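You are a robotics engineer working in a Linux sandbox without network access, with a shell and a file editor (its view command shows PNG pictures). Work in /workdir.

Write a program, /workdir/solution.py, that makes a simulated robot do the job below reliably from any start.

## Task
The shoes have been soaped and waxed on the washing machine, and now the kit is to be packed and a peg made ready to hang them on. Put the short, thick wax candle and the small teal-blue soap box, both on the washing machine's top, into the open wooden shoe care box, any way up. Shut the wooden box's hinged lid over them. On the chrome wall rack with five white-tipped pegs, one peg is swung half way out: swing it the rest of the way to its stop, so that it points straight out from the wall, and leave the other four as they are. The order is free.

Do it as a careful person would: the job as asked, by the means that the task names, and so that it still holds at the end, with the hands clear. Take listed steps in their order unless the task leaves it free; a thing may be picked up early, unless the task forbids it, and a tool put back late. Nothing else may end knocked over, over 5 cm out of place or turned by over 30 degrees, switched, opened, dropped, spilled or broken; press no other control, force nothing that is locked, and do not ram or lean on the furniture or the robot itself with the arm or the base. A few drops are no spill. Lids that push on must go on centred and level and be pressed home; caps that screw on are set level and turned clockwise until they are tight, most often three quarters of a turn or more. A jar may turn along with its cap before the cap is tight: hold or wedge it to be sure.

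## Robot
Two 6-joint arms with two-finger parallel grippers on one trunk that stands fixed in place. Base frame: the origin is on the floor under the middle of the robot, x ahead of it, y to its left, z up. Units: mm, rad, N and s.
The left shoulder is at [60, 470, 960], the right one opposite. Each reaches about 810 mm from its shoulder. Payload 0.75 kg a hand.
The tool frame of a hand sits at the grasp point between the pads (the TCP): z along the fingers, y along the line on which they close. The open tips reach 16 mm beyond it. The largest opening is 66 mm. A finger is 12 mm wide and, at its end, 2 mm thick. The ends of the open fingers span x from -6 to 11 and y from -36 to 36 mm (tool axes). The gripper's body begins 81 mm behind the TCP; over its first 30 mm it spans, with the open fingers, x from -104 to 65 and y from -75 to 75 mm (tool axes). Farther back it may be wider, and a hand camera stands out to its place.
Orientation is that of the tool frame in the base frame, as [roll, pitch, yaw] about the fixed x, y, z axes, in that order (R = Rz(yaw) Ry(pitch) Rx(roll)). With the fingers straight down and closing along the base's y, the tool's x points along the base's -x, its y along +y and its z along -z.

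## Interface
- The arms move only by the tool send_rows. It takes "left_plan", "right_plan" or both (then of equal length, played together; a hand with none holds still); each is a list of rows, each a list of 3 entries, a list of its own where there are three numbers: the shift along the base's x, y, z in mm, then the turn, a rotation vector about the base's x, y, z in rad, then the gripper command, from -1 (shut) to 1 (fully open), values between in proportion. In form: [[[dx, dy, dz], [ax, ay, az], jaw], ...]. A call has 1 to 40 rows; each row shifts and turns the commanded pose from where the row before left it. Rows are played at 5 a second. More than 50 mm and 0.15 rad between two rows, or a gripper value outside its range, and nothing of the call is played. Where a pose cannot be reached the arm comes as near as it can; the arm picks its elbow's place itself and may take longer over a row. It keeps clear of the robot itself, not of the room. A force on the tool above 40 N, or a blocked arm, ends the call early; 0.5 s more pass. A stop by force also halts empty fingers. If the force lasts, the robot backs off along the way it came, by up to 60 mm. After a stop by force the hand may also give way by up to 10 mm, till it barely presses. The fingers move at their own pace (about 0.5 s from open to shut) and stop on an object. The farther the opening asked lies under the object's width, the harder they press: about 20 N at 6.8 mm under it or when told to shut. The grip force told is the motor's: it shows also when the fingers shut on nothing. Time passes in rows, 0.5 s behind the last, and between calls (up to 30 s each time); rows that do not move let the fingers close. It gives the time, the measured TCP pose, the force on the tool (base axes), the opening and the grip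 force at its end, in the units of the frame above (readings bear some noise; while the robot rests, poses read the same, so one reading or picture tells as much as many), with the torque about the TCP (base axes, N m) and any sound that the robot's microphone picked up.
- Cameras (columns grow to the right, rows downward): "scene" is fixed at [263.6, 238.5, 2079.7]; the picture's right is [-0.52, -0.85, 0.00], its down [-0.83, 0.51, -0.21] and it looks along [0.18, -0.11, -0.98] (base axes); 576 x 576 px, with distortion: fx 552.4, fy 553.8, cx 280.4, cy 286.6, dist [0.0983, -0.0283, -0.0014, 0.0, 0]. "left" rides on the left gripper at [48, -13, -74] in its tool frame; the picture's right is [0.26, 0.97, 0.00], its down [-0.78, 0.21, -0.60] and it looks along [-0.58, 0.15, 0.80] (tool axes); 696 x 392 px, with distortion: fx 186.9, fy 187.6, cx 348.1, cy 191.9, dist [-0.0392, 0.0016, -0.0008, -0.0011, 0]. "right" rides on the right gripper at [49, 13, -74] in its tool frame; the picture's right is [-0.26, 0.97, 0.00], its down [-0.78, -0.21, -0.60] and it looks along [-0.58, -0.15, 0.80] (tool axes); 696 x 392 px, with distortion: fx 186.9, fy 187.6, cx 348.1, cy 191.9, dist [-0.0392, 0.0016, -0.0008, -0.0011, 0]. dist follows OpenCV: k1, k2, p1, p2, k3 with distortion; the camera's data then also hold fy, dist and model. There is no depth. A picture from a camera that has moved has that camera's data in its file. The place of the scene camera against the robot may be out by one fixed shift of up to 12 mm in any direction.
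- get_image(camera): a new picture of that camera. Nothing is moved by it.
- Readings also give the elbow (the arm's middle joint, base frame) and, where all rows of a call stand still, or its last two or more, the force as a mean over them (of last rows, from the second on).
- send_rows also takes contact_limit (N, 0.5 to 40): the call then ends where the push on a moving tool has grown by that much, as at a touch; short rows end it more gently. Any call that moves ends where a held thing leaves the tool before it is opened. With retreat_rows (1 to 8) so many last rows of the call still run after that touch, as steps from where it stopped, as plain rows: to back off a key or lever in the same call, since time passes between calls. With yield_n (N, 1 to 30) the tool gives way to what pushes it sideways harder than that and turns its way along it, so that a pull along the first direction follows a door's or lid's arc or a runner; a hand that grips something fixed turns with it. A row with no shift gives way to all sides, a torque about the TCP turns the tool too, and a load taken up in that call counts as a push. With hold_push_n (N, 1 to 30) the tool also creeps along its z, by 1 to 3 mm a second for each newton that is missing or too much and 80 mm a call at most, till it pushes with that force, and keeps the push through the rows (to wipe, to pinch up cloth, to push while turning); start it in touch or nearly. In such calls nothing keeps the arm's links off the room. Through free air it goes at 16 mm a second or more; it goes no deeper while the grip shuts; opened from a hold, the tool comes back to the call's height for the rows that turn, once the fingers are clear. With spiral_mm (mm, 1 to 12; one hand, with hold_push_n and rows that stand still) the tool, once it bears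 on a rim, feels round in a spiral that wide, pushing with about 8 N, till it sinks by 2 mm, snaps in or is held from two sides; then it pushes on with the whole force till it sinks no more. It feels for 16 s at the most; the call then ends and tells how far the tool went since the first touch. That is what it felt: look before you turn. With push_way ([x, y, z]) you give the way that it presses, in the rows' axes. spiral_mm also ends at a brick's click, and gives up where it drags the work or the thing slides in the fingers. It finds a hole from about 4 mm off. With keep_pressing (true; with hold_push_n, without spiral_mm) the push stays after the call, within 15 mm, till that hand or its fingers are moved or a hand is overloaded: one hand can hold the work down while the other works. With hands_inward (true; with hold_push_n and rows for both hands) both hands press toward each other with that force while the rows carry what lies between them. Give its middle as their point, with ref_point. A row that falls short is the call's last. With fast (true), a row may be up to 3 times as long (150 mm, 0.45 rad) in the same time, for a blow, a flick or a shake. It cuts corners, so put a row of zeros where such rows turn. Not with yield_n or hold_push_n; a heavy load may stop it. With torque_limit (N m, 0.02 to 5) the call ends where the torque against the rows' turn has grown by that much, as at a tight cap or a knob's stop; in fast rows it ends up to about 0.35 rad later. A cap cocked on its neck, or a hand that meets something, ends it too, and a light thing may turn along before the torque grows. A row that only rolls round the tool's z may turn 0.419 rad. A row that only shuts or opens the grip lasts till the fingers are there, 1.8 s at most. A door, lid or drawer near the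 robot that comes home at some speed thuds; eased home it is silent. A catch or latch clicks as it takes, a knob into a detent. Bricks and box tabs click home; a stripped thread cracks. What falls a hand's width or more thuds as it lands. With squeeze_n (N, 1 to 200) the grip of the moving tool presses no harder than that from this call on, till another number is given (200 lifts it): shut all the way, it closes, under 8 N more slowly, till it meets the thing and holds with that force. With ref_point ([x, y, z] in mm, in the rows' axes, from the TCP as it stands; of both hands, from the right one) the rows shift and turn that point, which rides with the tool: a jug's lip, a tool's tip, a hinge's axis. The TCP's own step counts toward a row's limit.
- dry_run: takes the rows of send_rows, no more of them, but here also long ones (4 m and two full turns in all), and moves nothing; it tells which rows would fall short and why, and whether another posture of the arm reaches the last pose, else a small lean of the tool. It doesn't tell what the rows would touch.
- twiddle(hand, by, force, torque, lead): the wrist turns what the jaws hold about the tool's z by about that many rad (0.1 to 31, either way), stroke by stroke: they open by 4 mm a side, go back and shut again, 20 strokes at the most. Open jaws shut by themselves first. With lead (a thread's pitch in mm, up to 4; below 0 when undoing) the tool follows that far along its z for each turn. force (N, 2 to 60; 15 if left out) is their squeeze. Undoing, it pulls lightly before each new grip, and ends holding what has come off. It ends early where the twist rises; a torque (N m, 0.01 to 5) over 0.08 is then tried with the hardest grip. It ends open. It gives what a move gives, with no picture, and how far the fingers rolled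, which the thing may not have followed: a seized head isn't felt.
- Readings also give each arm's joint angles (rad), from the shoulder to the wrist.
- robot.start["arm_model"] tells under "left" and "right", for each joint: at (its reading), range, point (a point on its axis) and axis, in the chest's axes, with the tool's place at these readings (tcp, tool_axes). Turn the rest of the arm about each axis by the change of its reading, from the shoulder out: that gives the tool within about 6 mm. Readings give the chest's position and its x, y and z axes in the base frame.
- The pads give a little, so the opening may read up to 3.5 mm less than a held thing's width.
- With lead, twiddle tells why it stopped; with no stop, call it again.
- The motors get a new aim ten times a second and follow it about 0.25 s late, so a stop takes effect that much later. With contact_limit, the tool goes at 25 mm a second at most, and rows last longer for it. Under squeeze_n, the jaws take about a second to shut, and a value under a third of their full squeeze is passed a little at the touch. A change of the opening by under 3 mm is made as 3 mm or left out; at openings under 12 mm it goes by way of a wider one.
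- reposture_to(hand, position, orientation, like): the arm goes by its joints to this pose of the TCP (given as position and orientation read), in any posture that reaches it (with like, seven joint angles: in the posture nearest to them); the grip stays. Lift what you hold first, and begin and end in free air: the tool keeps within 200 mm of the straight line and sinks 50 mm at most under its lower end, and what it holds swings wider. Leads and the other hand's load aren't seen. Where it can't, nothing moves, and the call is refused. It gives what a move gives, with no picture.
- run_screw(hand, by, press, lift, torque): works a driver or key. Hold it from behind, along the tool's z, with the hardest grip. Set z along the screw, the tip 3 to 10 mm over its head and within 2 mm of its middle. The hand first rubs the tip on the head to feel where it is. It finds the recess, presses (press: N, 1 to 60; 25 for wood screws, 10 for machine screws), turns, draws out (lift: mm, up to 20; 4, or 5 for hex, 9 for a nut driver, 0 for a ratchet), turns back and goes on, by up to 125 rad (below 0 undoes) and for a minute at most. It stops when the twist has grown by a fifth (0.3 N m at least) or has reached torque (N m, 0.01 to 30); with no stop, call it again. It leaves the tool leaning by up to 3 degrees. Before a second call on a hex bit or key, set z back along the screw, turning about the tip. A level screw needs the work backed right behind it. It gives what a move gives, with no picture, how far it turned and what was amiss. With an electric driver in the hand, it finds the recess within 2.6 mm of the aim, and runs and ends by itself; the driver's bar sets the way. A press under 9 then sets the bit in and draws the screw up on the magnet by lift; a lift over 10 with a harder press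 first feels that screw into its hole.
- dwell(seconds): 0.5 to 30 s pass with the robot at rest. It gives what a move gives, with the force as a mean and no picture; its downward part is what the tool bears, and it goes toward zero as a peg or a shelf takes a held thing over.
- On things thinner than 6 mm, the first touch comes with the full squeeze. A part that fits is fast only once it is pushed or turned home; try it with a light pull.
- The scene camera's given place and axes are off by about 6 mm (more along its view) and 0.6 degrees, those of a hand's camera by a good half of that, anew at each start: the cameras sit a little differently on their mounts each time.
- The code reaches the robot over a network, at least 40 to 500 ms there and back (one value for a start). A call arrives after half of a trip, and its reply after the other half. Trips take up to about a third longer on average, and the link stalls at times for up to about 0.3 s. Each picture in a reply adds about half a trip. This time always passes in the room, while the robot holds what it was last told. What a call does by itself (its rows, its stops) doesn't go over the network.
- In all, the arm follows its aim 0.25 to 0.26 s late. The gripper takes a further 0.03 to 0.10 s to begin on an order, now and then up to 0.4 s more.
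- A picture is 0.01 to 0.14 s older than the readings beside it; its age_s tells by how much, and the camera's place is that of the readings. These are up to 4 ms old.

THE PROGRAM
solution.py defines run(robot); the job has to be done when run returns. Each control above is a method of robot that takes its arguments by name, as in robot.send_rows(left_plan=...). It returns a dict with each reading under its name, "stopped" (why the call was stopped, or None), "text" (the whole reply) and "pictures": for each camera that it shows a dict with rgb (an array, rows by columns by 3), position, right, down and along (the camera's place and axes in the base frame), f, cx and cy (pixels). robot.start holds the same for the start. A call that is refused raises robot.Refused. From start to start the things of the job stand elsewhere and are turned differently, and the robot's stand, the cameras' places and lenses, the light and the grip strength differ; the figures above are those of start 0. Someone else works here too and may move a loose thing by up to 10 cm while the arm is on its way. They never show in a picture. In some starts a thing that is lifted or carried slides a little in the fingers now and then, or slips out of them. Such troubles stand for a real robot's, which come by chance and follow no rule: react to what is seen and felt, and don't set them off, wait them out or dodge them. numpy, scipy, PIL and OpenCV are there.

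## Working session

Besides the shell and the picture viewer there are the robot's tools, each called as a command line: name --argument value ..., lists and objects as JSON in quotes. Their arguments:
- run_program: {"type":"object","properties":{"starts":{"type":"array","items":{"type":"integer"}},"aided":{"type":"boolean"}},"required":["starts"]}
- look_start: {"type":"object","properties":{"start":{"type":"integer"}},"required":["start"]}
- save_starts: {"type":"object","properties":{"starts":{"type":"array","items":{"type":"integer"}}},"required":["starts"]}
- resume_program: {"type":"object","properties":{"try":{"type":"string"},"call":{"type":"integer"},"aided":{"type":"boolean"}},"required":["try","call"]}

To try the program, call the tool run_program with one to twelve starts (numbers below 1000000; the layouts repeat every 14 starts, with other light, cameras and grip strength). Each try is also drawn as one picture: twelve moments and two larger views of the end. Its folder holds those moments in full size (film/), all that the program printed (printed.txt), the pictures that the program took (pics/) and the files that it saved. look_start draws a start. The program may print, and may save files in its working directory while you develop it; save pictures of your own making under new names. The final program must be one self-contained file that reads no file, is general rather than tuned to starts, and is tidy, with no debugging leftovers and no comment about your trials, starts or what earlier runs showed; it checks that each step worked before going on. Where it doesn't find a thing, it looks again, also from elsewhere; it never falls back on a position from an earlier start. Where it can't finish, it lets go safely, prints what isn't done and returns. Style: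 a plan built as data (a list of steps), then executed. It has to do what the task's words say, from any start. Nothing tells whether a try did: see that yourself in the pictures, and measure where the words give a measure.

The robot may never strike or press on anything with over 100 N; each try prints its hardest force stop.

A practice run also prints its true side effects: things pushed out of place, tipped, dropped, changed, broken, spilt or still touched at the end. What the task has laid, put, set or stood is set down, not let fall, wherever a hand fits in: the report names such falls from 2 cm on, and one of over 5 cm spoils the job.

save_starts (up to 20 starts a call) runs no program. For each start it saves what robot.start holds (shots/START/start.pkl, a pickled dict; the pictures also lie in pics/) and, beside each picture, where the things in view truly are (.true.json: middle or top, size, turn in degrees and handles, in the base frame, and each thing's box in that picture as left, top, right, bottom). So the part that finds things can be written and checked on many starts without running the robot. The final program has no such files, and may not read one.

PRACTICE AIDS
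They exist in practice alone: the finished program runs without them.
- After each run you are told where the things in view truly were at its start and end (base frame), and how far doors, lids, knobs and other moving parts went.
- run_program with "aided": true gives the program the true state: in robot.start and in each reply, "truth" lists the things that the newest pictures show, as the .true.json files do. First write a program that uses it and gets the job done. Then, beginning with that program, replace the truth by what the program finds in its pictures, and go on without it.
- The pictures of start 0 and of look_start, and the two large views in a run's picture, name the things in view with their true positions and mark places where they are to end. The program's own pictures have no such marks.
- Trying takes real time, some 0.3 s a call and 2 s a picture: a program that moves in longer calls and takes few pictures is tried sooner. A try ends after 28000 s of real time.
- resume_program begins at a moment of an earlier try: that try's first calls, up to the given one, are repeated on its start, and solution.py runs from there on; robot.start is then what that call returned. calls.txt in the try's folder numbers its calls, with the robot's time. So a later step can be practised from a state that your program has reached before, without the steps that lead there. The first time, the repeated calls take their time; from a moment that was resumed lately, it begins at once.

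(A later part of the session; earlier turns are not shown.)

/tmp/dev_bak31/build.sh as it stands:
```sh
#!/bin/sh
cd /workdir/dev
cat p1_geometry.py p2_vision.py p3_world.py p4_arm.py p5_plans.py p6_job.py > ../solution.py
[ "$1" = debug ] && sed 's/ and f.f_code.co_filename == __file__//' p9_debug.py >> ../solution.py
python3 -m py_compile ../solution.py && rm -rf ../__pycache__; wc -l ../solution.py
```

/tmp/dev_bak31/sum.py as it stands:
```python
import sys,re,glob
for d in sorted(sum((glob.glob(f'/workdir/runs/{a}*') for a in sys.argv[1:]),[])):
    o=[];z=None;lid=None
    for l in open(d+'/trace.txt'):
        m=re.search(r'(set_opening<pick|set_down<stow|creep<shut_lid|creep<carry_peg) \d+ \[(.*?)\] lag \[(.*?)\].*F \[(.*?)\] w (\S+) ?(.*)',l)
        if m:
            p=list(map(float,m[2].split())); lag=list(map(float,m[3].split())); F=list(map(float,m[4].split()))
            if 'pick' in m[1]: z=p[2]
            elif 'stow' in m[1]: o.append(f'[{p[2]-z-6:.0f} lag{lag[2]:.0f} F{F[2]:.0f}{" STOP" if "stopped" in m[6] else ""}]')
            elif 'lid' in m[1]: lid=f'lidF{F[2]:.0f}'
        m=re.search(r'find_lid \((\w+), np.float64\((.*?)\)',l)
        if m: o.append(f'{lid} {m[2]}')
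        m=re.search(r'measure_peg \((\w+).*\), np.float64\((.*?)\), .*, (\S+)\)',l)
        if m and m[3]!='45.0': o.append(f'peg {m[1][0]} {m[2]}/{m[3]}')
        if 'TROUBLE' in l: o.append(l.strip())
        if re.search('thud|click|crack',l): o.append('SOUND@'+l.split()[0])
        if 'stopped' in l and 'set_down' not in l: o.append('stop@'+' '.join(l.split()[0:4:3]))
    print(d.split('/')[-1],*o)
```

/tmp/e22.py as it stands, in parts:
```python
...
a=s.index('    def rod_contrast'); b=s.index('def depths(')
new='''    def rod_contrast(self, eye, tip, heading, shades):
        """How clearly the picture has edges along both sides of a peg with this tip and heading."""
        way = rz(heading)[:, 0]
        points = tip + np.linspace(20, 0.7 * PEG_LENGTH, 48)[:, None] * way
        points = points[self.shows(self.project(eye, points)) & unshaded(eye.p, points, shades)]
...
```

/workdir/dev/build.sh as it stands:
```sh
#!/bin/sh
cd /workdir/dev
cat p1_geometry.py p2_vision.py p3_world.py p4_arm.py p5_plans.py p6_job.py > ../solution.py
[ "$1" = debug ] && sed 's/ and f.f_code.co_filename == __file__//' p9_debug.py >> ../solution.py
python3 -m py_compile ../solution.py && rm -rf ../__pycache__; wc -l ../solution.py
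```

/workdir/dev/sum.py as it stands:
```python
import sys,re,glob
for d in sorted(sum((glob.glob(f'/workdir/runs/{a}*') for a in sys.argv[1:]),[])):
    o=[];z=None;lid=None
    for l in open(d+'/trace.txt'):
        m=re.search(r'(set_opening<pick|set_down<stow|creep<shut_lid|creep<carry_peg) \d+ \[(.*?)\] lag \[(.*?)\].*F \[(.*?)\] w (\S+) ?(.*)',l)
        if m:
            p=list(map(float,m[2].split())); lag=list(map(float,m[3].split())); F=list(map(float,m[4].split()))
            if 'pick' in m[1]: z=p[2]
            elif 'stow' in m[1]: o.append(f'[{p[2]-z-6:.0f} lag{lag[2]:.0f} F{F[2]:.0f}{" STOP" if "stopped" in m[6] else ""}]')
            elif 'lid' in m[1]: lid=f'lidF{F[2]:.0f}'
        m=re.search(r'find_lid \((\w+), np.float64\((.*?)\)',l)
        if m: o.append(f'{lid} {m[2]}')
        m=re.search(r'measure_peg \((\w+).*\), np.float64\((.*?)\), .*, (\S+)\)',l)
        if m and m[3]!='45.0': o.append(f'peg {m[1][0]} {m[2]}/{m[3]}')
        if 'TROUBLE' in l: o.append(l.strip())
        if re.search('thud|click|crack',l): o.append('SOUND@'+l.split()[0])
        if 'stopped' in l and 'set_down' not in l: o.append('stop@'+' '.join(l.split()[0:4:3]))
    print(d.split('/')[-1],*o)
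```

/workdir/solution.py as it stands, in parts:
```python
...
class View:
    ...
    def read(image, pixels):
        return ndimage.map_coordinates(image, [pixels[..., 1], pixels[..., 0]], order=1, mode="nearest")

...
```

run_program --starts '[93,94,95,96,97,98,99,100]'

```text
start 93: the program ran to its end; ended at 179 s after 111 calls; force stops 1, the hardest at 40 N; side effects: none; picture: runs/025_start93/film.png
truly, at the start (base frame, mm): pillar candle middle [319.0, 322.0, 875.0], turned 22.0 degrees; shoe care box middle [420.0, 186.0, 910.0], turned -180.0 degrees; laundry soap box middle [430.0, 362.0, 880.0], turned -155.0 degrees; shoe care box lid middle [420.0, 91.0, 1046.0], turned to 100.0 degrees (shut 0.0, open 100.0); second towel arm middle [704.0, 56.0, 1165.0], turned to 45.0 degrees (shut 0.0, open 95.0); floor rag middle [420.0, 549.0, 862.0], its own corners [[423.0, 576.0, 853.0], [490.0, 458.0, 853.0], [287.0, 563.0, 855.0], [466.0, 669.0, 856.0]], 55% lying open; water heater knob middle [630.0, -310.0, 1230.0], turned to 0.0 degrees (shut 0.0, open 130.0); washing machine program dial middle [256.0, 435.0, 776.0], turned to 0.0 degrees (shut 0.0, open 315.0); washing machine soap drawer middle [347.0, 616.0, 770.0], slid to 0.0 (shut 0.0, open 200.0)
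truly, at the end (base frame, mm): shoe care box middle [420.0, 186.0, 910.0], turned -180.0 degrees; shoe care box lid middle [420.0, 187.0, 974.0], turned to -0.0 degrees (shut 0.0, open 100.0); second towel arm middle [661.0, -63.0, 1165.0], turned to 95.0 degrees (shut 0.0, open 95.0); floor rag middle [420.0, 549.0, 862.0], its own corners [[423.0, 576.0, 853.0], [490.0, 458.0, 853.0], [287.0, 563.0, 855.0], [466.0, 669.0, 856.0]], 55% lying open; water heater knob middle [630.0, -310.0, 1230.0], turned to 0.0 degrees (shut 0.0, open 130.0); washing machine program dial middle [256.0, 435.0, 776.0], turned to 0.0 degrees (shut 0.0, open 315.0); washing machine soap drawer middle [347.0, 616.0, 770.0], slid to 0.0 (shut 0.0, open 200.0)
truly, parts that move: shoe care box lid turns from 0 (shut) to 100 (open) degrees: 100 at the start, -0 to 100 on the way, -0 at the end; second towel arm turns from 0 (shut) to 95 (open) degrees: 45 at the start, 44.9 to 95 on the way, 95 at the end; water heater knob turns from 0 (shut) to 130 (open) degrees: 0 at the start, 0 to 0 on the way, 0 at the end; washing machine program dial turns from 0 (shut) to 315 (open) degrees: 0 at the start, 0 to 0 on the way, 0 at the end; washing machine soap drawer slides from 0 (shut) to 200 (open) mm: 0 at the start, 0 to 0 on the way, 0 at the end; lowest towel arm turns from 0 (shut) to 95 (open) degrees: 0 at the start, 0 to 0 on the way, 0 at the end; middle towel arm turns from 0 (shut) to 95 (open) degrees: 0 at the start, 0 to 0 on the way, 0 at the end; fourth towel arm turns from 0 (shut) to 95 (open) degrees: 0 at the start, 0 to 0 on the way, 0 at the end
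All done.

start 94: the program ran to its end; ended at 214 s after 151 calls; force stops 0; side effects: none; picture: runs/025_start94/film.png
truly, at the start (base frame, mm): pillar candle middle [324.0, 343.0, 875.0], turned 166.0 degrees; shoe care box middle [392.0, 153.0, 910.0], turned -177.0 degrees; laundry soap box middle [474.0, 282.0, 880.0], turned -13.0 degrees; shoe care box lid middle [397.0, 59.0, 1046.0], turned to 100.0 degrees (shut 0.0, open 100.0); second towel arm middle [704.0, 6.0, 1165.0], turned to 45.0 degrees (shut 0.0, open 95.0); floor rag middle [420.0, 499.0, 862.0], its own corners [[423.0, 526.0, 853.0], [490.0, 408.0, 853.0], [287.0, 513.0, 855.0], [466.0, 619.0, 856.0]], 55% lying open; spark button middle [640.0, -490.0, 1230.0], slid to -0.0 (shut 0.0, open 3.0); water heater knob middle [630.0, -360.0, 1230.0], turned to 0.0 degrees (shut 0.0, open 130.0); washing machine program dial middle [256.0, 385.0, 776.0], turned to 0.0 degrees (shut 0.0, open 315.0); washing machine soap drawer middle [347.0, 566.0, 770.0], slid to 0.0 (shut 0.0, open 200.0)
truly, at the end (base frame, mm): shoe care box middle [392.0, 153.0, 910.0], turned -177.0 degrees; shoe care box lid middle [392.0, 154.0, 974.0], turned to -0.0 degrees (shut 0.0, open 100.0); second towel arm middle [661.0, -113.0, 1165.0], turned to 95.0 degrees (shut 0.0, open 95.0); floor rag middle [420.0, 499.0, 862.0], its own corners [[423.0, 526.0, 853.0], [490.0, 408.0, 853.0], [287.0, 513.0, 855.0], [466.0, 619.0, 856.0]], 55% lying open; spark button middle [640.0, -490.0, 1230.0], slid to -0.0 (shut 0.0, open 3.0); water heater knob middle [630.0, -360.0, 1230.0], turned to 0.0 degrees (shut 0.0, open 130.0); washing machine program dial middle [256.0, 385.0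, 776.0], turned to 0.0 degrees (shut 0.0, open 315.0); washing machine soap drawer middle [347.0, 566.0, 770.0], slid to 0.0 (shut 0.0, open 200.0)
truly, parts that move: shoe care box lid turns from 0 (shut) to 100 (open) degrees: 100 at the start, -0 to 100 on the way, -0 at the end; second towel arm turns from 0 (shut) to 95 (open) degrees: 45 at the start, 45 to 95 on the way, 95 at the end; spark button slides from 0 (shut) to 3 (open) mm: -0 at the start, -0 to -0 on the way, -0 at the end; water heater knob turns from 0 (shut) to 130 (open) degrees: 0 at the start, 0 to 0 on the way, 0 at the end; washing machine program dial turns from 0 (shut) to 315 (open) degrees: 0 at the start, 0 to 0 on the way, 0 at the end; washing machine soap drawer slides from 0 (shut) to 200 (open) mm: 0 at the start, 0 to 0 on the way, 0 at the end; washing machine start button slides from 0 (shut) to 2 (open) mm: -0 at the start, -0 to -0 on the way, -0 at the end; middle towel arm turns from 0 (shut) to 95 (open) degrees: 0 at the start, 0 to 0 on the way, 0 at the end
All done.

start 95: the program ran to its end; ended at 175 s after 113 calls; force stops 1, the hardest at 40 N; side effects: none; picture: runs/025_start95/film.png
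truly, at the start (base frame, mm): pillar candle middle [342.0, 358.0, 875.0], turned -106.0 degrees; shoe care box middle [406.0, 225.0, 910.0], turned -3.0 degrees; laundry soap box middle [477.0, 387.0, 880.0], turned -24.0 degrees; shoe care box lid middle [412.0, 319.0, 1046.0], turned to 100.0 degrees (shut 0.0, open 100.0); second towel arm middle [704.0, 56.0, 1165.0], turned to 45.0 degrees (shut 0.0, open 95.0); floor rag middle [420.0, 549.0, 862.0], its own corners [[423.0, 576.0, 853.0], [490.0, 458.0, 853.0], [287.0, 563.0, 855.0], [466.0, 669.0, 856.0]], 55% lying open; spark button middle [640.0, -440.0, 1230.0], slid to -0.0 (shut 0.0, open 3.0); water heater knob middle [630.0, -310.0, 1230.0], turned to 0.0 degrees (shut 0.0, open 130.0); washing machine program dial middle [256.0, 435.0, 776.0], turned to 0.0 degrees (shut 0.0, open 315.0); washing machine soap drawer middle [347.0, 616.0, 770.0], slid to 0.0 (shut 0.0, open 200.0)
truly, at the end (base frame, mm): shoe care box middle [406.0, 225.0, 910.0], turned -3.0 degrees; shoe care box lid middle [406.0, 224.0, 974.0], turned to -0.0 degrees (shut 0.0, open 100.0); second towel arm middle [661.0, -63.0, 1165.0], turned to 95.0 degrees (shut 0.0, open 95.0); floor rag middle [420.0, 549.0, 862.0], its own corners [[423.0, 576.0, 853.0], [490.0, 458.0, 853.0], [287.0, 563.0, 855.0], [466.0, 669.0, 856.0]], 55% lying open; spark button middle [640.0, -440.0, 1230.0], slid to -0.0 (shut 0.0, open 3.0); water heater knob middle [630.0, -310.0, 1230.0], turned to 0.0 degrees (shut 0.0, open 130.0); washing machine program dial middle [256.0, 435.0, 776.0], turned to 0.0 degrees (shut 0.0, open 315.0)
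truly, parts that move: shoe care box lid turns from 0 (shut) to 100 (open) degrees: 100 at the start, -0 to 100 on the way, -0 at the end; second towel arm turns from 0 (shut) to 95 (open) degrees: 45 at the start, 44.9 to 95 on the way, 95 at the end; spark button slides from 0 (shut) to 3 (open) mm: -0 at the start, -0 to -0 on the way, -0 at the end; water heater knob turns from 0 (shut) to 130 (open) degrees: 0 at the start, 0 to 0 on the way, 0 at the end; washing machine program dial turns from 0 (shut) to 315 (open) degrees: 0 at the start, 0 to 0 on the way, 0 at the end; washing machine soap drawer slides from 0 (shut) to 200 (open) mm: 0 at the start, 0 to 0 on the way, 0 at the end; lowest towel arm turns from 0 (shut) to 95 (open) degrees: 0 at the start, 0 to 0 on the way, 0 at the end; middle towel arm turns from 0 (shut) to 95 (open) degrees: 0 at the start, 0 to 0 on the way, 0 at the end
All done.

start 96: the program ran to its end; ended at 204 s after 132 calls; force stops 0; side effects: none; picture: runs/025_start96/film.png
truly, at the start (base frame, mm): pillar candle middle [302.0, 402.0, 875.0], turned 97.0 degrees; shoe care box middle [397.0, 226.0, 910.0], turned -165.0 degrees; laundry soap box middle [392.0, 388.0, 880.0], turned 164.0 degrees; shoe care box lid middle [421.0, 134.0, 1046.0], turned to 100.0 degrees (shut 0.0, open 100.0); second towel arm middle [704.0, 56.0, 1165.0], turned to 45.0 degrees (shut 0.0, open 95.0); floor rag middle [420.0, 549.0, 862.0], its own corners [[423.0, 576.0, 853.0], [490.0, 458.0, 853.0], [287.0, 563.0, 855.0], [466.0, 669.0, 856.0]], 55% lying open; spark button middle [640.0, -440.0, 1230.0], slid to -0.0 (shut 0.0, open 3.0); water heater knob middle [630.0, -310.0, 1230.0], turned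 to 0.0 degrees (shut 0.0, open 130.0); washing machine program dial middle [256.0, 435.0, 776.0], turned to 0.0 degrees (shut 0.0, open 315.0); washing machine soap drawer middle [347.0, 616.0, 770.0], slid to 0.0 (shut 0.0, open 200.0); washing powder bag middle [664.0, 580.0, 955.0], turned -90.0 degrees
truly, at the end (base frame, mm): shoe care box middle [397.0, 226.0, 910.0], turned -165.0 degrees; shoe care box lid middle [397.0, 227.0, 974.0], turned to -0.0 degrees (shut 0.0, open 100.0); second towel arm middle [661.0, -63.0, 1165.0], turned to 95.0 degrees (shut 0.0, open 95.0); floor rag middle [420.0, 549.0, 862.0], its own corners [[423.0, 576.0, 853.0], [490.0, 458.0, 853.0], [287.0, 563.0, 855.0], [466.0, 669.0, 856.0]], 55% lying open; spark button middle [640.0, -440.0, 1230.0], slid to -0.0 (shut 0.0, open 3.0); water heater knob middle [630.0, -310.0, 1230.0], turned to 0.0 degrees (shut 0.0, open 130.0); washing machine program dial middle [256.0, 435.0, 776.0], turned to 0.0 degrees (shut 0.0, open 315.0); washing machine soap drawer middle [347.0, 616.0, 770.0], slid to 0.0 (shut 0.0, open 200.0)
truly, parts that move: shoe care box lid turns from 0 (shut) to 100 (open) degrees: 100 at the start, -0 to 100 on the way, -0 at the end; second towel arm turns from 0 (shut) to 95 (open) degrees: 45 at the start, 44.9 to 95 on the way, 95 at the end; spark button slides from 0 (shut) to 3 (open) mm: -0 at the start, -0 to -0 on the way, -0 at the end; water heater knob turns from 0 (shut) to 130 (open) degrees: 0 at the start, 0 to 0 on the way, 0 at the end; washing machine program dial turns from 0 (shut) to 315 (open) degrees: 0 at the start, 0 to 0 on the way, 0 at the end; washing machine soap drawer slides from 0 (shut) to 200 (open) mm: 0 at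 the start, 0 to 0 on the way, 0 at the end; washing machine start button slides from 0 (shut) to 2 (open) mm: -0 at the start, -0 to -0 on the way, -0 at the end; lowest towel arm turns from 0 (shut) to 95 (open) degrees: 0 at the start, 0 to 0 on the way, 0 at the end
All done.

start 97: the program ran to its end; ended at 216 s after 119 calls; force stops 0; side effects: none; picture: runs/025_start97/film.png
truly, at the start (base frame, mm): pillar candle middle [312.0, 346.0, 875.0], turned 57.0 degrees; shoe care box middle [385.0, 220.0, 910.0], turned 180.0 degrees; laundry soap box middle [428.0, 340.0, 880.0], turned 4.0 degrees; shoe care box lid middle [385.0, 125.0, 1046.0], turned to 100.0 degrees (shut 0.0, open 100.0); second towel arm middle [704.0, 56.0, 1165.0], turned to 45.0 degrees (shut 0.0, open 95.0); floor rag middle [420.0, 549.0, 862.0], its own corners [[423.0, 576.0, 853.0], [490.0, 458.0, 853.0], [287.0, 563.0, 855.0], [466.0, 669.0, 856.0]], 55% lying open; water heater knob middle [630.0, -310.0, 1230.0], turned to 0.0 degrees (shut 0.0, open 130.0); washing machine program dial middle [256.0, 435.0, 776.0], turned to 0.0 degrees (shut 0.0, open 315.0); washing machine soap drawer middle [347.0, 616.0, 770.0], slid to 0.0 (shut 0.0, open 200.0); washing powder bag middle [665.0, 580.0, 955.0], turned -90.0 degrees
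truly, at the end (base frame, mm): shoe care box middle [385.0, 220.0, 910.0], turned -180.0 degrees; shoe care box lid middle [385.0, 221.0, 974.0], turned to -0.0 degrees (shut 0.0, open 100.0); second towel arm middle [661.0, -63.0, 1165.0], turned to 95.0 degrees (shut 0.0, open 95.0); floor rag middle [420.0, 549.0, 862.0], its own corners [[423.0, 576.0, 853.0], [490.0, 458.0, 853.0], [287.0, 563.0, 855.0], [466.0, 669.0, 856.0]], 55% lying open; water heater knob middle [630.0, -310.0, 1230.0], turned to 0.0 degrees (shut 0.0, open 130.0); washing machine program dial middle [256.0, 435.0, 776.0], turned to 0.0 degrees (shut 0.0, open 315.0); washing machine soap drawer middle [347.0, 616.0, 770.0], slid to 0.0 (shut 0.0, open 200.0); washing powder bag middle [665.0, 580.0, 955.0], turned -90.0 degrees
truly, parts that move: shoe care box lid turns from 0 (shut) to 100 (open) degrees: 100 at the start, -0 to 100 on the way, -0 at the end; second towel arm turns from 0 (shut) to 95 (open) degrees: 45 at the start, 44.9 to 95 on the way, 95 at the end; water heater knob turns from 0 (shut) to 130 (open) degrees: 0 at the start, 0 to 0 on the way, 0 at the end; washing machine program dial turns from 0 (shut) to 315 (open) degrees: 0 at the start, 0 to 0 on the way, 0 at the end; washing machine soap drawer slides from 0 (shut) to 200 (open) mm: 0 at the start, 0 to 0 on the way, 0 at the end; washing machine start button slides from 0 (shut) to 2 (open) mm: -0 at the start, -0 to -0 on the way, -0 at the end; lowest towel arm turns from 0 (shut) to 95 (open) degrees: 0 at the start, 0 to 0 on the way, 0 at the end; middle towel arm turns from 0 (shut) to 95 (open) degrees: 0 at the start, 0 to 0 on the way, 0 at the end
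All done.

start 98: the program ran to its end; ended at 198 s after 117 calls; force stops 1, the hardest at 40 N; side effects: none; picture: runs/025_start98/film.png
truly, at the start (base frame, mm): pillar candle middle [307.0, 389.0, 875.0], turned 138.0 degrees; shoe care box middle [444.0, 251.0, 910.0], turned 176.0 degrees; laundry soap box middle [402.0, 380.0, 880.0], turned -6.0 degrees; shoe care box lid middle [437.0, 157.0, 1046.0], turned to 100.0 degrees (shut 0.0, open 100.0); second towel arm middle [704.0, 56.0, 1165.0], turned to 45.0 degrees (shut 0.0, open 95.0); floor rag middle [420.0, 549.0, 862.0], its own corners [[423.0, 576.0, 853.0], [490.0, 458.0, 853.0], [287.0, 563.0, 855.0], [466.0, 669.0, 856.0]], 55% lying open; water heater knob middle [630.0, -310.0, 1230.0], turned to 0.0 degrees (shut 0.0, open 130.0); washing machine program dial middle [256.0, 435.0, 776.0], turned to 0.0 degrees (shut 0.0, open 315.0); washing machine soap drawer middle [347.0, 616.0, 770.0], slid to 0.0 (shut 0.0, open 200.0); washing powder bag middle [669.0, 580.0, 955.0], turned -90.0 degrees
truly, at the end (base frame, mm): shoe care box middle [444.0, 251.0, 910.0], turned 176.0 degrees; shoe care box lid middle [444.0, 252.0, 974.0], turned to -0.0 degrees (shut 0.0, open 100.0); second towel arm middle [661.0, -63.0, 1165.0], turned to 95.0 degrees (shut 0.0, open 95.0); floor rag middle [420.0, 549.0, 862.0], its own corners [[423.0, 576.0, 853.0], [490.0, 458.0, 853.0], [287.0, 563.0, 855.0], [466.0, 669.0, 856.0]], 55% lying open; spark button middle [640.0, -440.0, 1230.0], slid to -0.0 (shut 0.0, open 3.0); water heater knob middle [630.0, -310.0, 1230.0], turned to 0.0 degrees (shut 0.0, open 130.0); washing machine program dial middle [256.0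, 435.0, 776.0], turned to 0.0 degrees (shut 0.0, open 315.0)
truly, parts that move: shoe care box lid turns from 0 (shut) to 100 (open) degrees: 100 at the start, -0 to 100 on the way, -0 at the end; second towel arm turns from 0 (shut) to 95 (open) degrees: 45 at the start, 45 to 95 on the way, 95 at the end; water heater knob turns from 0 (shut) to 130 (open) degrees: 0 at the start, 0 to 0 on the way, 0 at the end; washing machine program dial turns from 0 (shut) to 315 (open) degrees: 0 at the start, 0 to 0 on the way, 0 at the end; washing machine soap drawer slides from 0 (shut) to 200 (open) mm: 0 at the start, 0 to 0 on the way, 0 at the end; lowest towel arm turns from 0 (shut) to 95 (open) degrees: 0 at the start, 0 to 0 on the way, 0 at the end; washing machine power button slides from 0 (shut) to 2 (open) mm: -0 at the start, -0 to -0 on the way, -0 at the end; washing machine start button slides from 0 (shut) to 2 (open) mm: -0 at the start, -0 to -0 on the way, -0 at the end
All done.

start 99: the program ran to its end; ended at 195 s after 135 calls; force stops 0; side effects: none; picture: runs/025_start99/film.png
truly, at the start (base frame, mm): pillar candle middle [319.0, 379.0, 875.0], turned 157.0 degrees; shoe care box middle [397.0, 220.0, 910.0], turned 180.0 degrees; laundry soap box middle [508.0, 383.0, 880.0], turned 41.0 degrees; shoe care box lid middle [397.0, 125.0, 1046.0], turned to 100.0 degrees (shut 0.0, open 100.0); second towel arm middle [704.0, 56.0, 1165.0], turned to 45.0 degrees (shut 0.0, open 95.0); floor rag middle [420.0, 549.0, 862.0], its own corners [[423.0, 576.0, 853.0], [490.0, 458.0, 853.0], [287.0, 563.0, 855.0], [466.0, 669.0, 856.0]], 55% lying open; washing machine program dial middle [256.0, 435.0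, 776.0], turned to 0.0 degrees (shut 0.0, open 315.0); washing machine soap drawer middle [347.0, 616.0, 770.0], slid to 0.0 (shut 0.0, open 200.0)
truly, at the end (base frame, mm): shoe care box middle [397.0, 220.0, 910.0], turned 180.0 degrees; shoe care box lid middle [397.0, 221.0, 974.0], turned to -0.0 degrees (shut 0.0, open 100.0); second towel arm middle [661.0, -63.0, 1165.0], turned to 95.0 degrees (shut 0.0, open 95.0); floor rag middle [420.0, 549.0, 862.0], its own corners [[423.0, 576.0, 853.0], [490.0, 458.0, 853.0], [287.0, 563.0, 855.0], [466.0, 669.0, 856.0]], 55% lying open; washing machine program dial middle [256.0, 435.0, 776.0], turned to 0.0 degrees (shut 0.0, open 315.0); washing machine soap drawer middle [347.0, 616.0, 770.0], slid to 0.0 (shut 0.0, open 200.0)
truly, parts that move: shoe care box lid turns from 0 (shut) to 100 (open) degrees: 100 at the start, -0 to 100 on the way, -0 at the end; second towel arm turns from 0 (shut) to 95 (open) degrees: 45 at the start, 45 to 95 on the way, 95 at the end; washing machine program dial turns from 0 (shut) to 315 (open) degrees: 0 at the start, 0 to 0 on the way, 0 at the end; washing machine soap drawer slides from 0 (shut) to 200 (open) mm: 0 at the start, 0 to 0 on the way, 0 at the end; spark button slides from 0 (shut) to 3 (open) mm: -0 at the start, -0 to -0 on the way, -0 at the end; washing machine start button slides from 0 (shut) to 2 (open) mm: -0 at the start, -0 to -0 on the way, -0 at the end; lowest towel arm turns from 0 (shut) to 95 (open) degrees: 0 at the start, 0 to 0 on the way, 0 at the end; middle towel arm turns from 0 (shut) to 95 (open) degrees: 0 at the start, 0 to 0 on the way, 0 at the end
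All done.

start 100: the program ran to its end; ended at 258 s after 155 calls; force stops 0; side effects: none; picture: runs/025_start100/film.png
truly, at the start (base frame, mm): pillar candle middle [408.0, 277.0, 875.0], turned -21.0 degrees; shoe care box middle [420.0, 140.0, 910.0], turned 180.0 degrees; laundry soap box middle [561.0, 295.0, 880.0], turned 106.0 degrees; shoe care box lid middle [420.0, 45.0, 1046.0], turned to 100.0 degrees (shut 0.0, open 100.0); second towel arm middle [704.0, 6.0, 1165.0], turned to 45.0 degrees (shut 0.0, open 95.0); floor rag middle [420.0, 499.0, 862.0], its own corners [[423.0, 526.0, 853.0], [490.0, 408.0, 853.0], [287.0, 513.0, 855.0], [466.0, 619.0, 856.0]], 55% lying open; spark button middle [640.0, -490.0, 1230.0], slid to -0.0 (shut 0.0, open 3.0); water heater knob middle [630.0, -360.0, 1230.0], turned to 0.0 degrees (shut 0.0, open 130.0); washing machine program dial middle [256.0, 385.0, 776.0], turned to 0.0 degrees (shut 0.0, open 315.0); washing machine soap drawer middle [347.0, 566.0, 770.0], slid to 0.0 (shut 0.0, open 200.0)
truly, at the end (base frame, mm): shoe care box middle [420.0, 140.0, 910.0], turned -180.0 degrees; shoe care box lid middle [420.0, 141.0, 974.0], turned to -0.0 degrees (shut 0.0, open 100.0); second towel arm middle [661.0, -113.0, 1165.0], turned to 95.0 degrees (shut 0.0, open 95.0); floor rag middle [420.0, 499.0, 862.0], its own corners [[423.0, 526.0, 853.0], [490.0, 408.0, 853.0], [287.0, 513.0, 855.0], [466.0, 619.0, 856.0]], 55% lying open; spark button middle [640.0, -490.0, 1230.0], slid to -0.0 (shut 0.0, open 3.0); water heater knob middle [630.0, -360.0, 1230.0], turned to 0.0 degrees (shut 0.0, open 130.0); washing machine program dial middle [256.0, 385.0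, 776.0], turned to 0.0 degrees (shut 0.0, open 315.0); washing machine soap drawer middle [347.0, 566.0, 770.0], slid to 0.0 (shut 0.0, open 200.0)
truly, parts that move: shoe care box lid turns from 0 (shut) to 100 (open) degrees: 100 at the start, -0 to 100 on the way, -0 at the end; second towel arm turns from 0 (shut) to 95 (open) degrees: 45 at the start, 44.9 to 95 on the way, 95 at the end; spark button slides from 0 (shut) to 3 (open) mm: -0 at the start, -0 to -0 on the way, -0 at the end; water heater knob turns from 0 (shut) to 130 (open) degrees: 0 at the start, 0 to 0 on the way, 0 at the end; washing machine program dial turns from 0 (shut) to 315 (open) degrees: 0 at the start, 0 to 0 on the way, 0 at the end; washing machine soap drawer slides from 0 (shut) to 200 (open) mm: 0 at the start, 0 to 0 on the way, 0 at the end; washing machine power button slides from 0 (shut) to 2 (open) mm: -0 at the start, -0 to -0 on the way, -0 at the end; lowest towel arm turns from 0 (shut) to 95 (open) degrees: 0 at the start, 0 to 0 on the way, 0 at the end
All done.
```

```bash
cd /workdir/dev; python3 sum.py 025_start93 025_start94 025_start95 025_start96 025_start97 025_start98 025_start99 025_start100 2>&1 | cut -c1-220 | head -90
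```

```text
025_start100 [23 lag8 F1] [10 lag13 F4] [8 lag11 F-6 STOP] [36 lag15 F3] [6 lag4 F9] lidF15 1.2 peg T -44.0/None peg T 0.2/None peg T 5.1/None
025_start93 [20 lag1 F4] [3 lag2 F5] [21 lag1 F6] [4 lag2 F-0 STOP] lidF17 1.3 peg T -44.0/None stop@105 creep<carry_peg peg T 4.9/None
025_start94 [20 lag4 F4] [10 lag12 F-6 STOP] [23 lag3 F6] [4 lag2 F12] lidF18 1.2 peg T -45.0/None peg T 4.3/None peg T 5.0/None
025_start95 [31 lag2 F4] [13 lag2 F6] [23 lag1 F6] [6 lag2 F13] lidF21 0.7 peg T -44.5/None stop@107 creep<carry_peg peg T 5.1/None
025_start96 [22 lag5 F4] [1 lag2 F10] [25 lag4 F5] [4 lag1 F11] lidF20 1.6 peg T -44.5/None peg T 5.4/None
025_start97 [17 lag1 F4] [-2 lag-0 F3] [19 lag0 F5] [3 lag2 F14] lidF18 1.4 peg T -44.5/None peg T 4.7/None
025_start98 [21 lag5 F6] [5 lag7 F-6 STOP] [20 lag5 F6] [1 lag3 F12] lidF18 1.0 peg T -44.5/None stop@111 creep<carry_peg peg T 5.3/None
025_start99 [22 lag2 F4] [2 lag0 F6] [25 lag6 F6] [3 lag2 F-4 STOP] lidF20 1.0 peg T -44.0/None peg T 5.2/None
```

View /workdir/runs/025_start100/film.png

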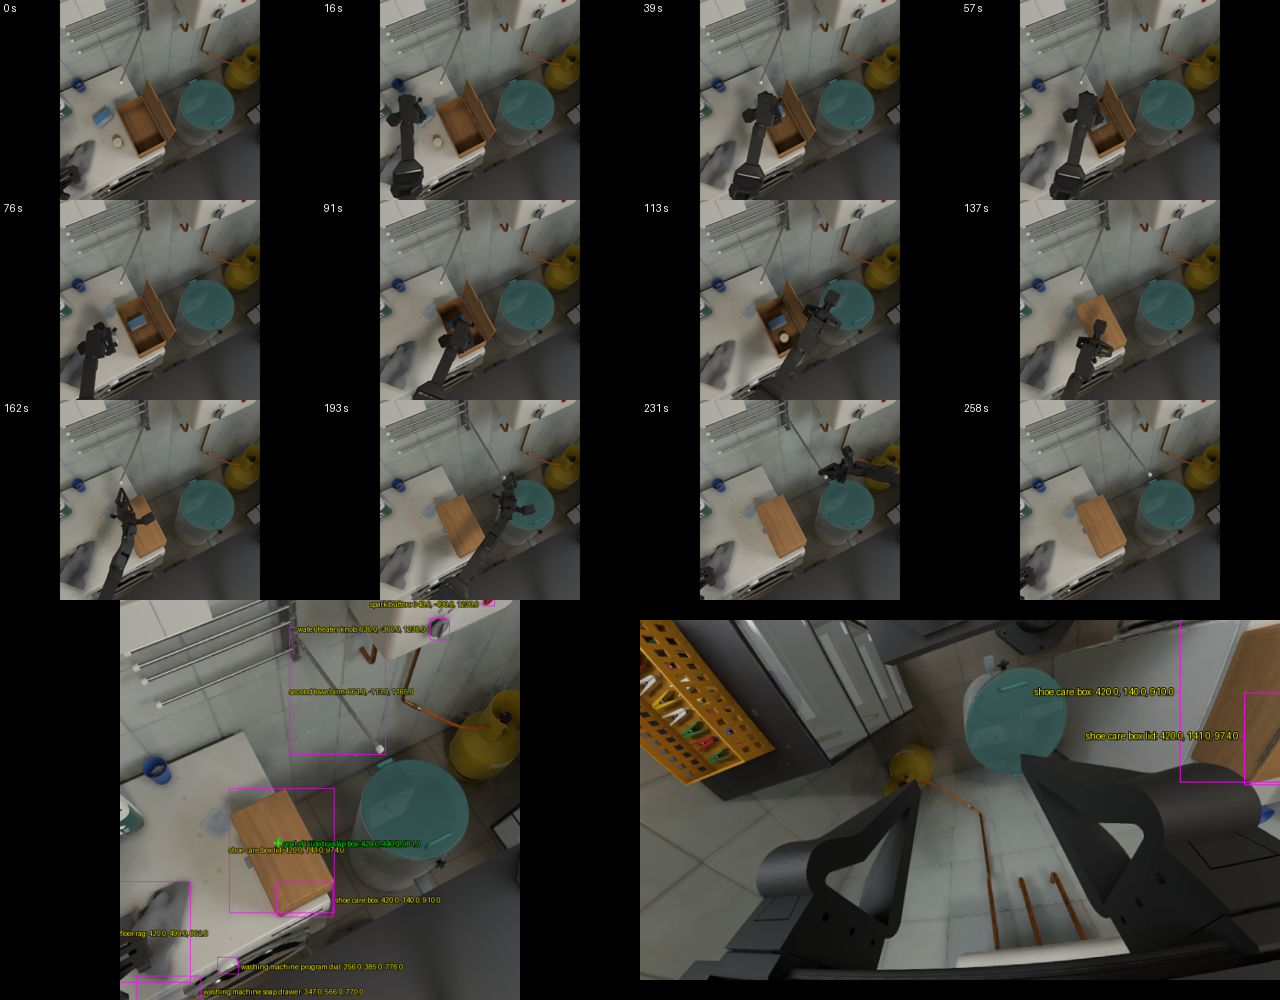

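```bash
cd /workdir/dev; ./build.sh; cd ..; awk 'length>120' solution.py | wc -l
python3 - <<'E'
import ast,re,collections
src=open('/workdir/solution.py').read()
t=ast.parse(src)
defs=[]
for n in ast.walk(t):
    if isinstance(n,(ast.FunctionDef,ast.ClassDef)): defs.append(n.name)
for n in t.body:
    if isinstance(n,ast.Assign):
        for x in ast.walk(n.targets[0]):
            if isinstance(x,ast.Name): defs.append(x.id)
    if isinstance(n,(ast.Import,ast.ImportFrom)):
        defs+= [a.asname or a.name for a in n.names]
cnt=collections.Counter(re.findall(r'[A-Za-z_]\w*',src))
print('unused:',[d for d in defs if cnt[d]<2 and not d.startswith('__')])
# unused locals / args
for f in ast.walk(t):
    if isinstance(f,ast.FunctionDef):
        st={x.id for x in ast.walk(f) if isinstance(x,ast.Name) and isinstance(x.ctx,ast.Store)}|{a.arg for a in f.args.args}
        ld={x.id for x in ast.walk(f) if isinstance(x,ast.Name) and isinstance(x.ctx,ast.Load)}
        u=st-ld-{'_','self'}
        if u: print(f.name,u)
attrs=collections.Counter(x.attr for x in ast.walk(t) if isinstance(x,ast.Attribute) and isinstance(x.ctx,ast.Load))
print('attrs never read:',{x.attr for x in ast.walk(t) if isinstance(x,ast.Attribute) and isinstance(x.ctx,ast.Store) and not attrs[x.attr]})
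E
grep -n -i -E "truth|open\(|pickle|debug|start [0-9]|trial[s]? show|print\(" solution.py; python3 -m pyflakes solution.py 2>&1 | head
```

```text
1530 ../solution.py
0
unused: ['run']
attrs never read: set()
1503:            print(f"Trouble: {trouble}.")
1530:    print("Not done: " + "; ".join(left_undone) + "." if left_undone else "All done.")
python3.13: No module named pyflakes
```

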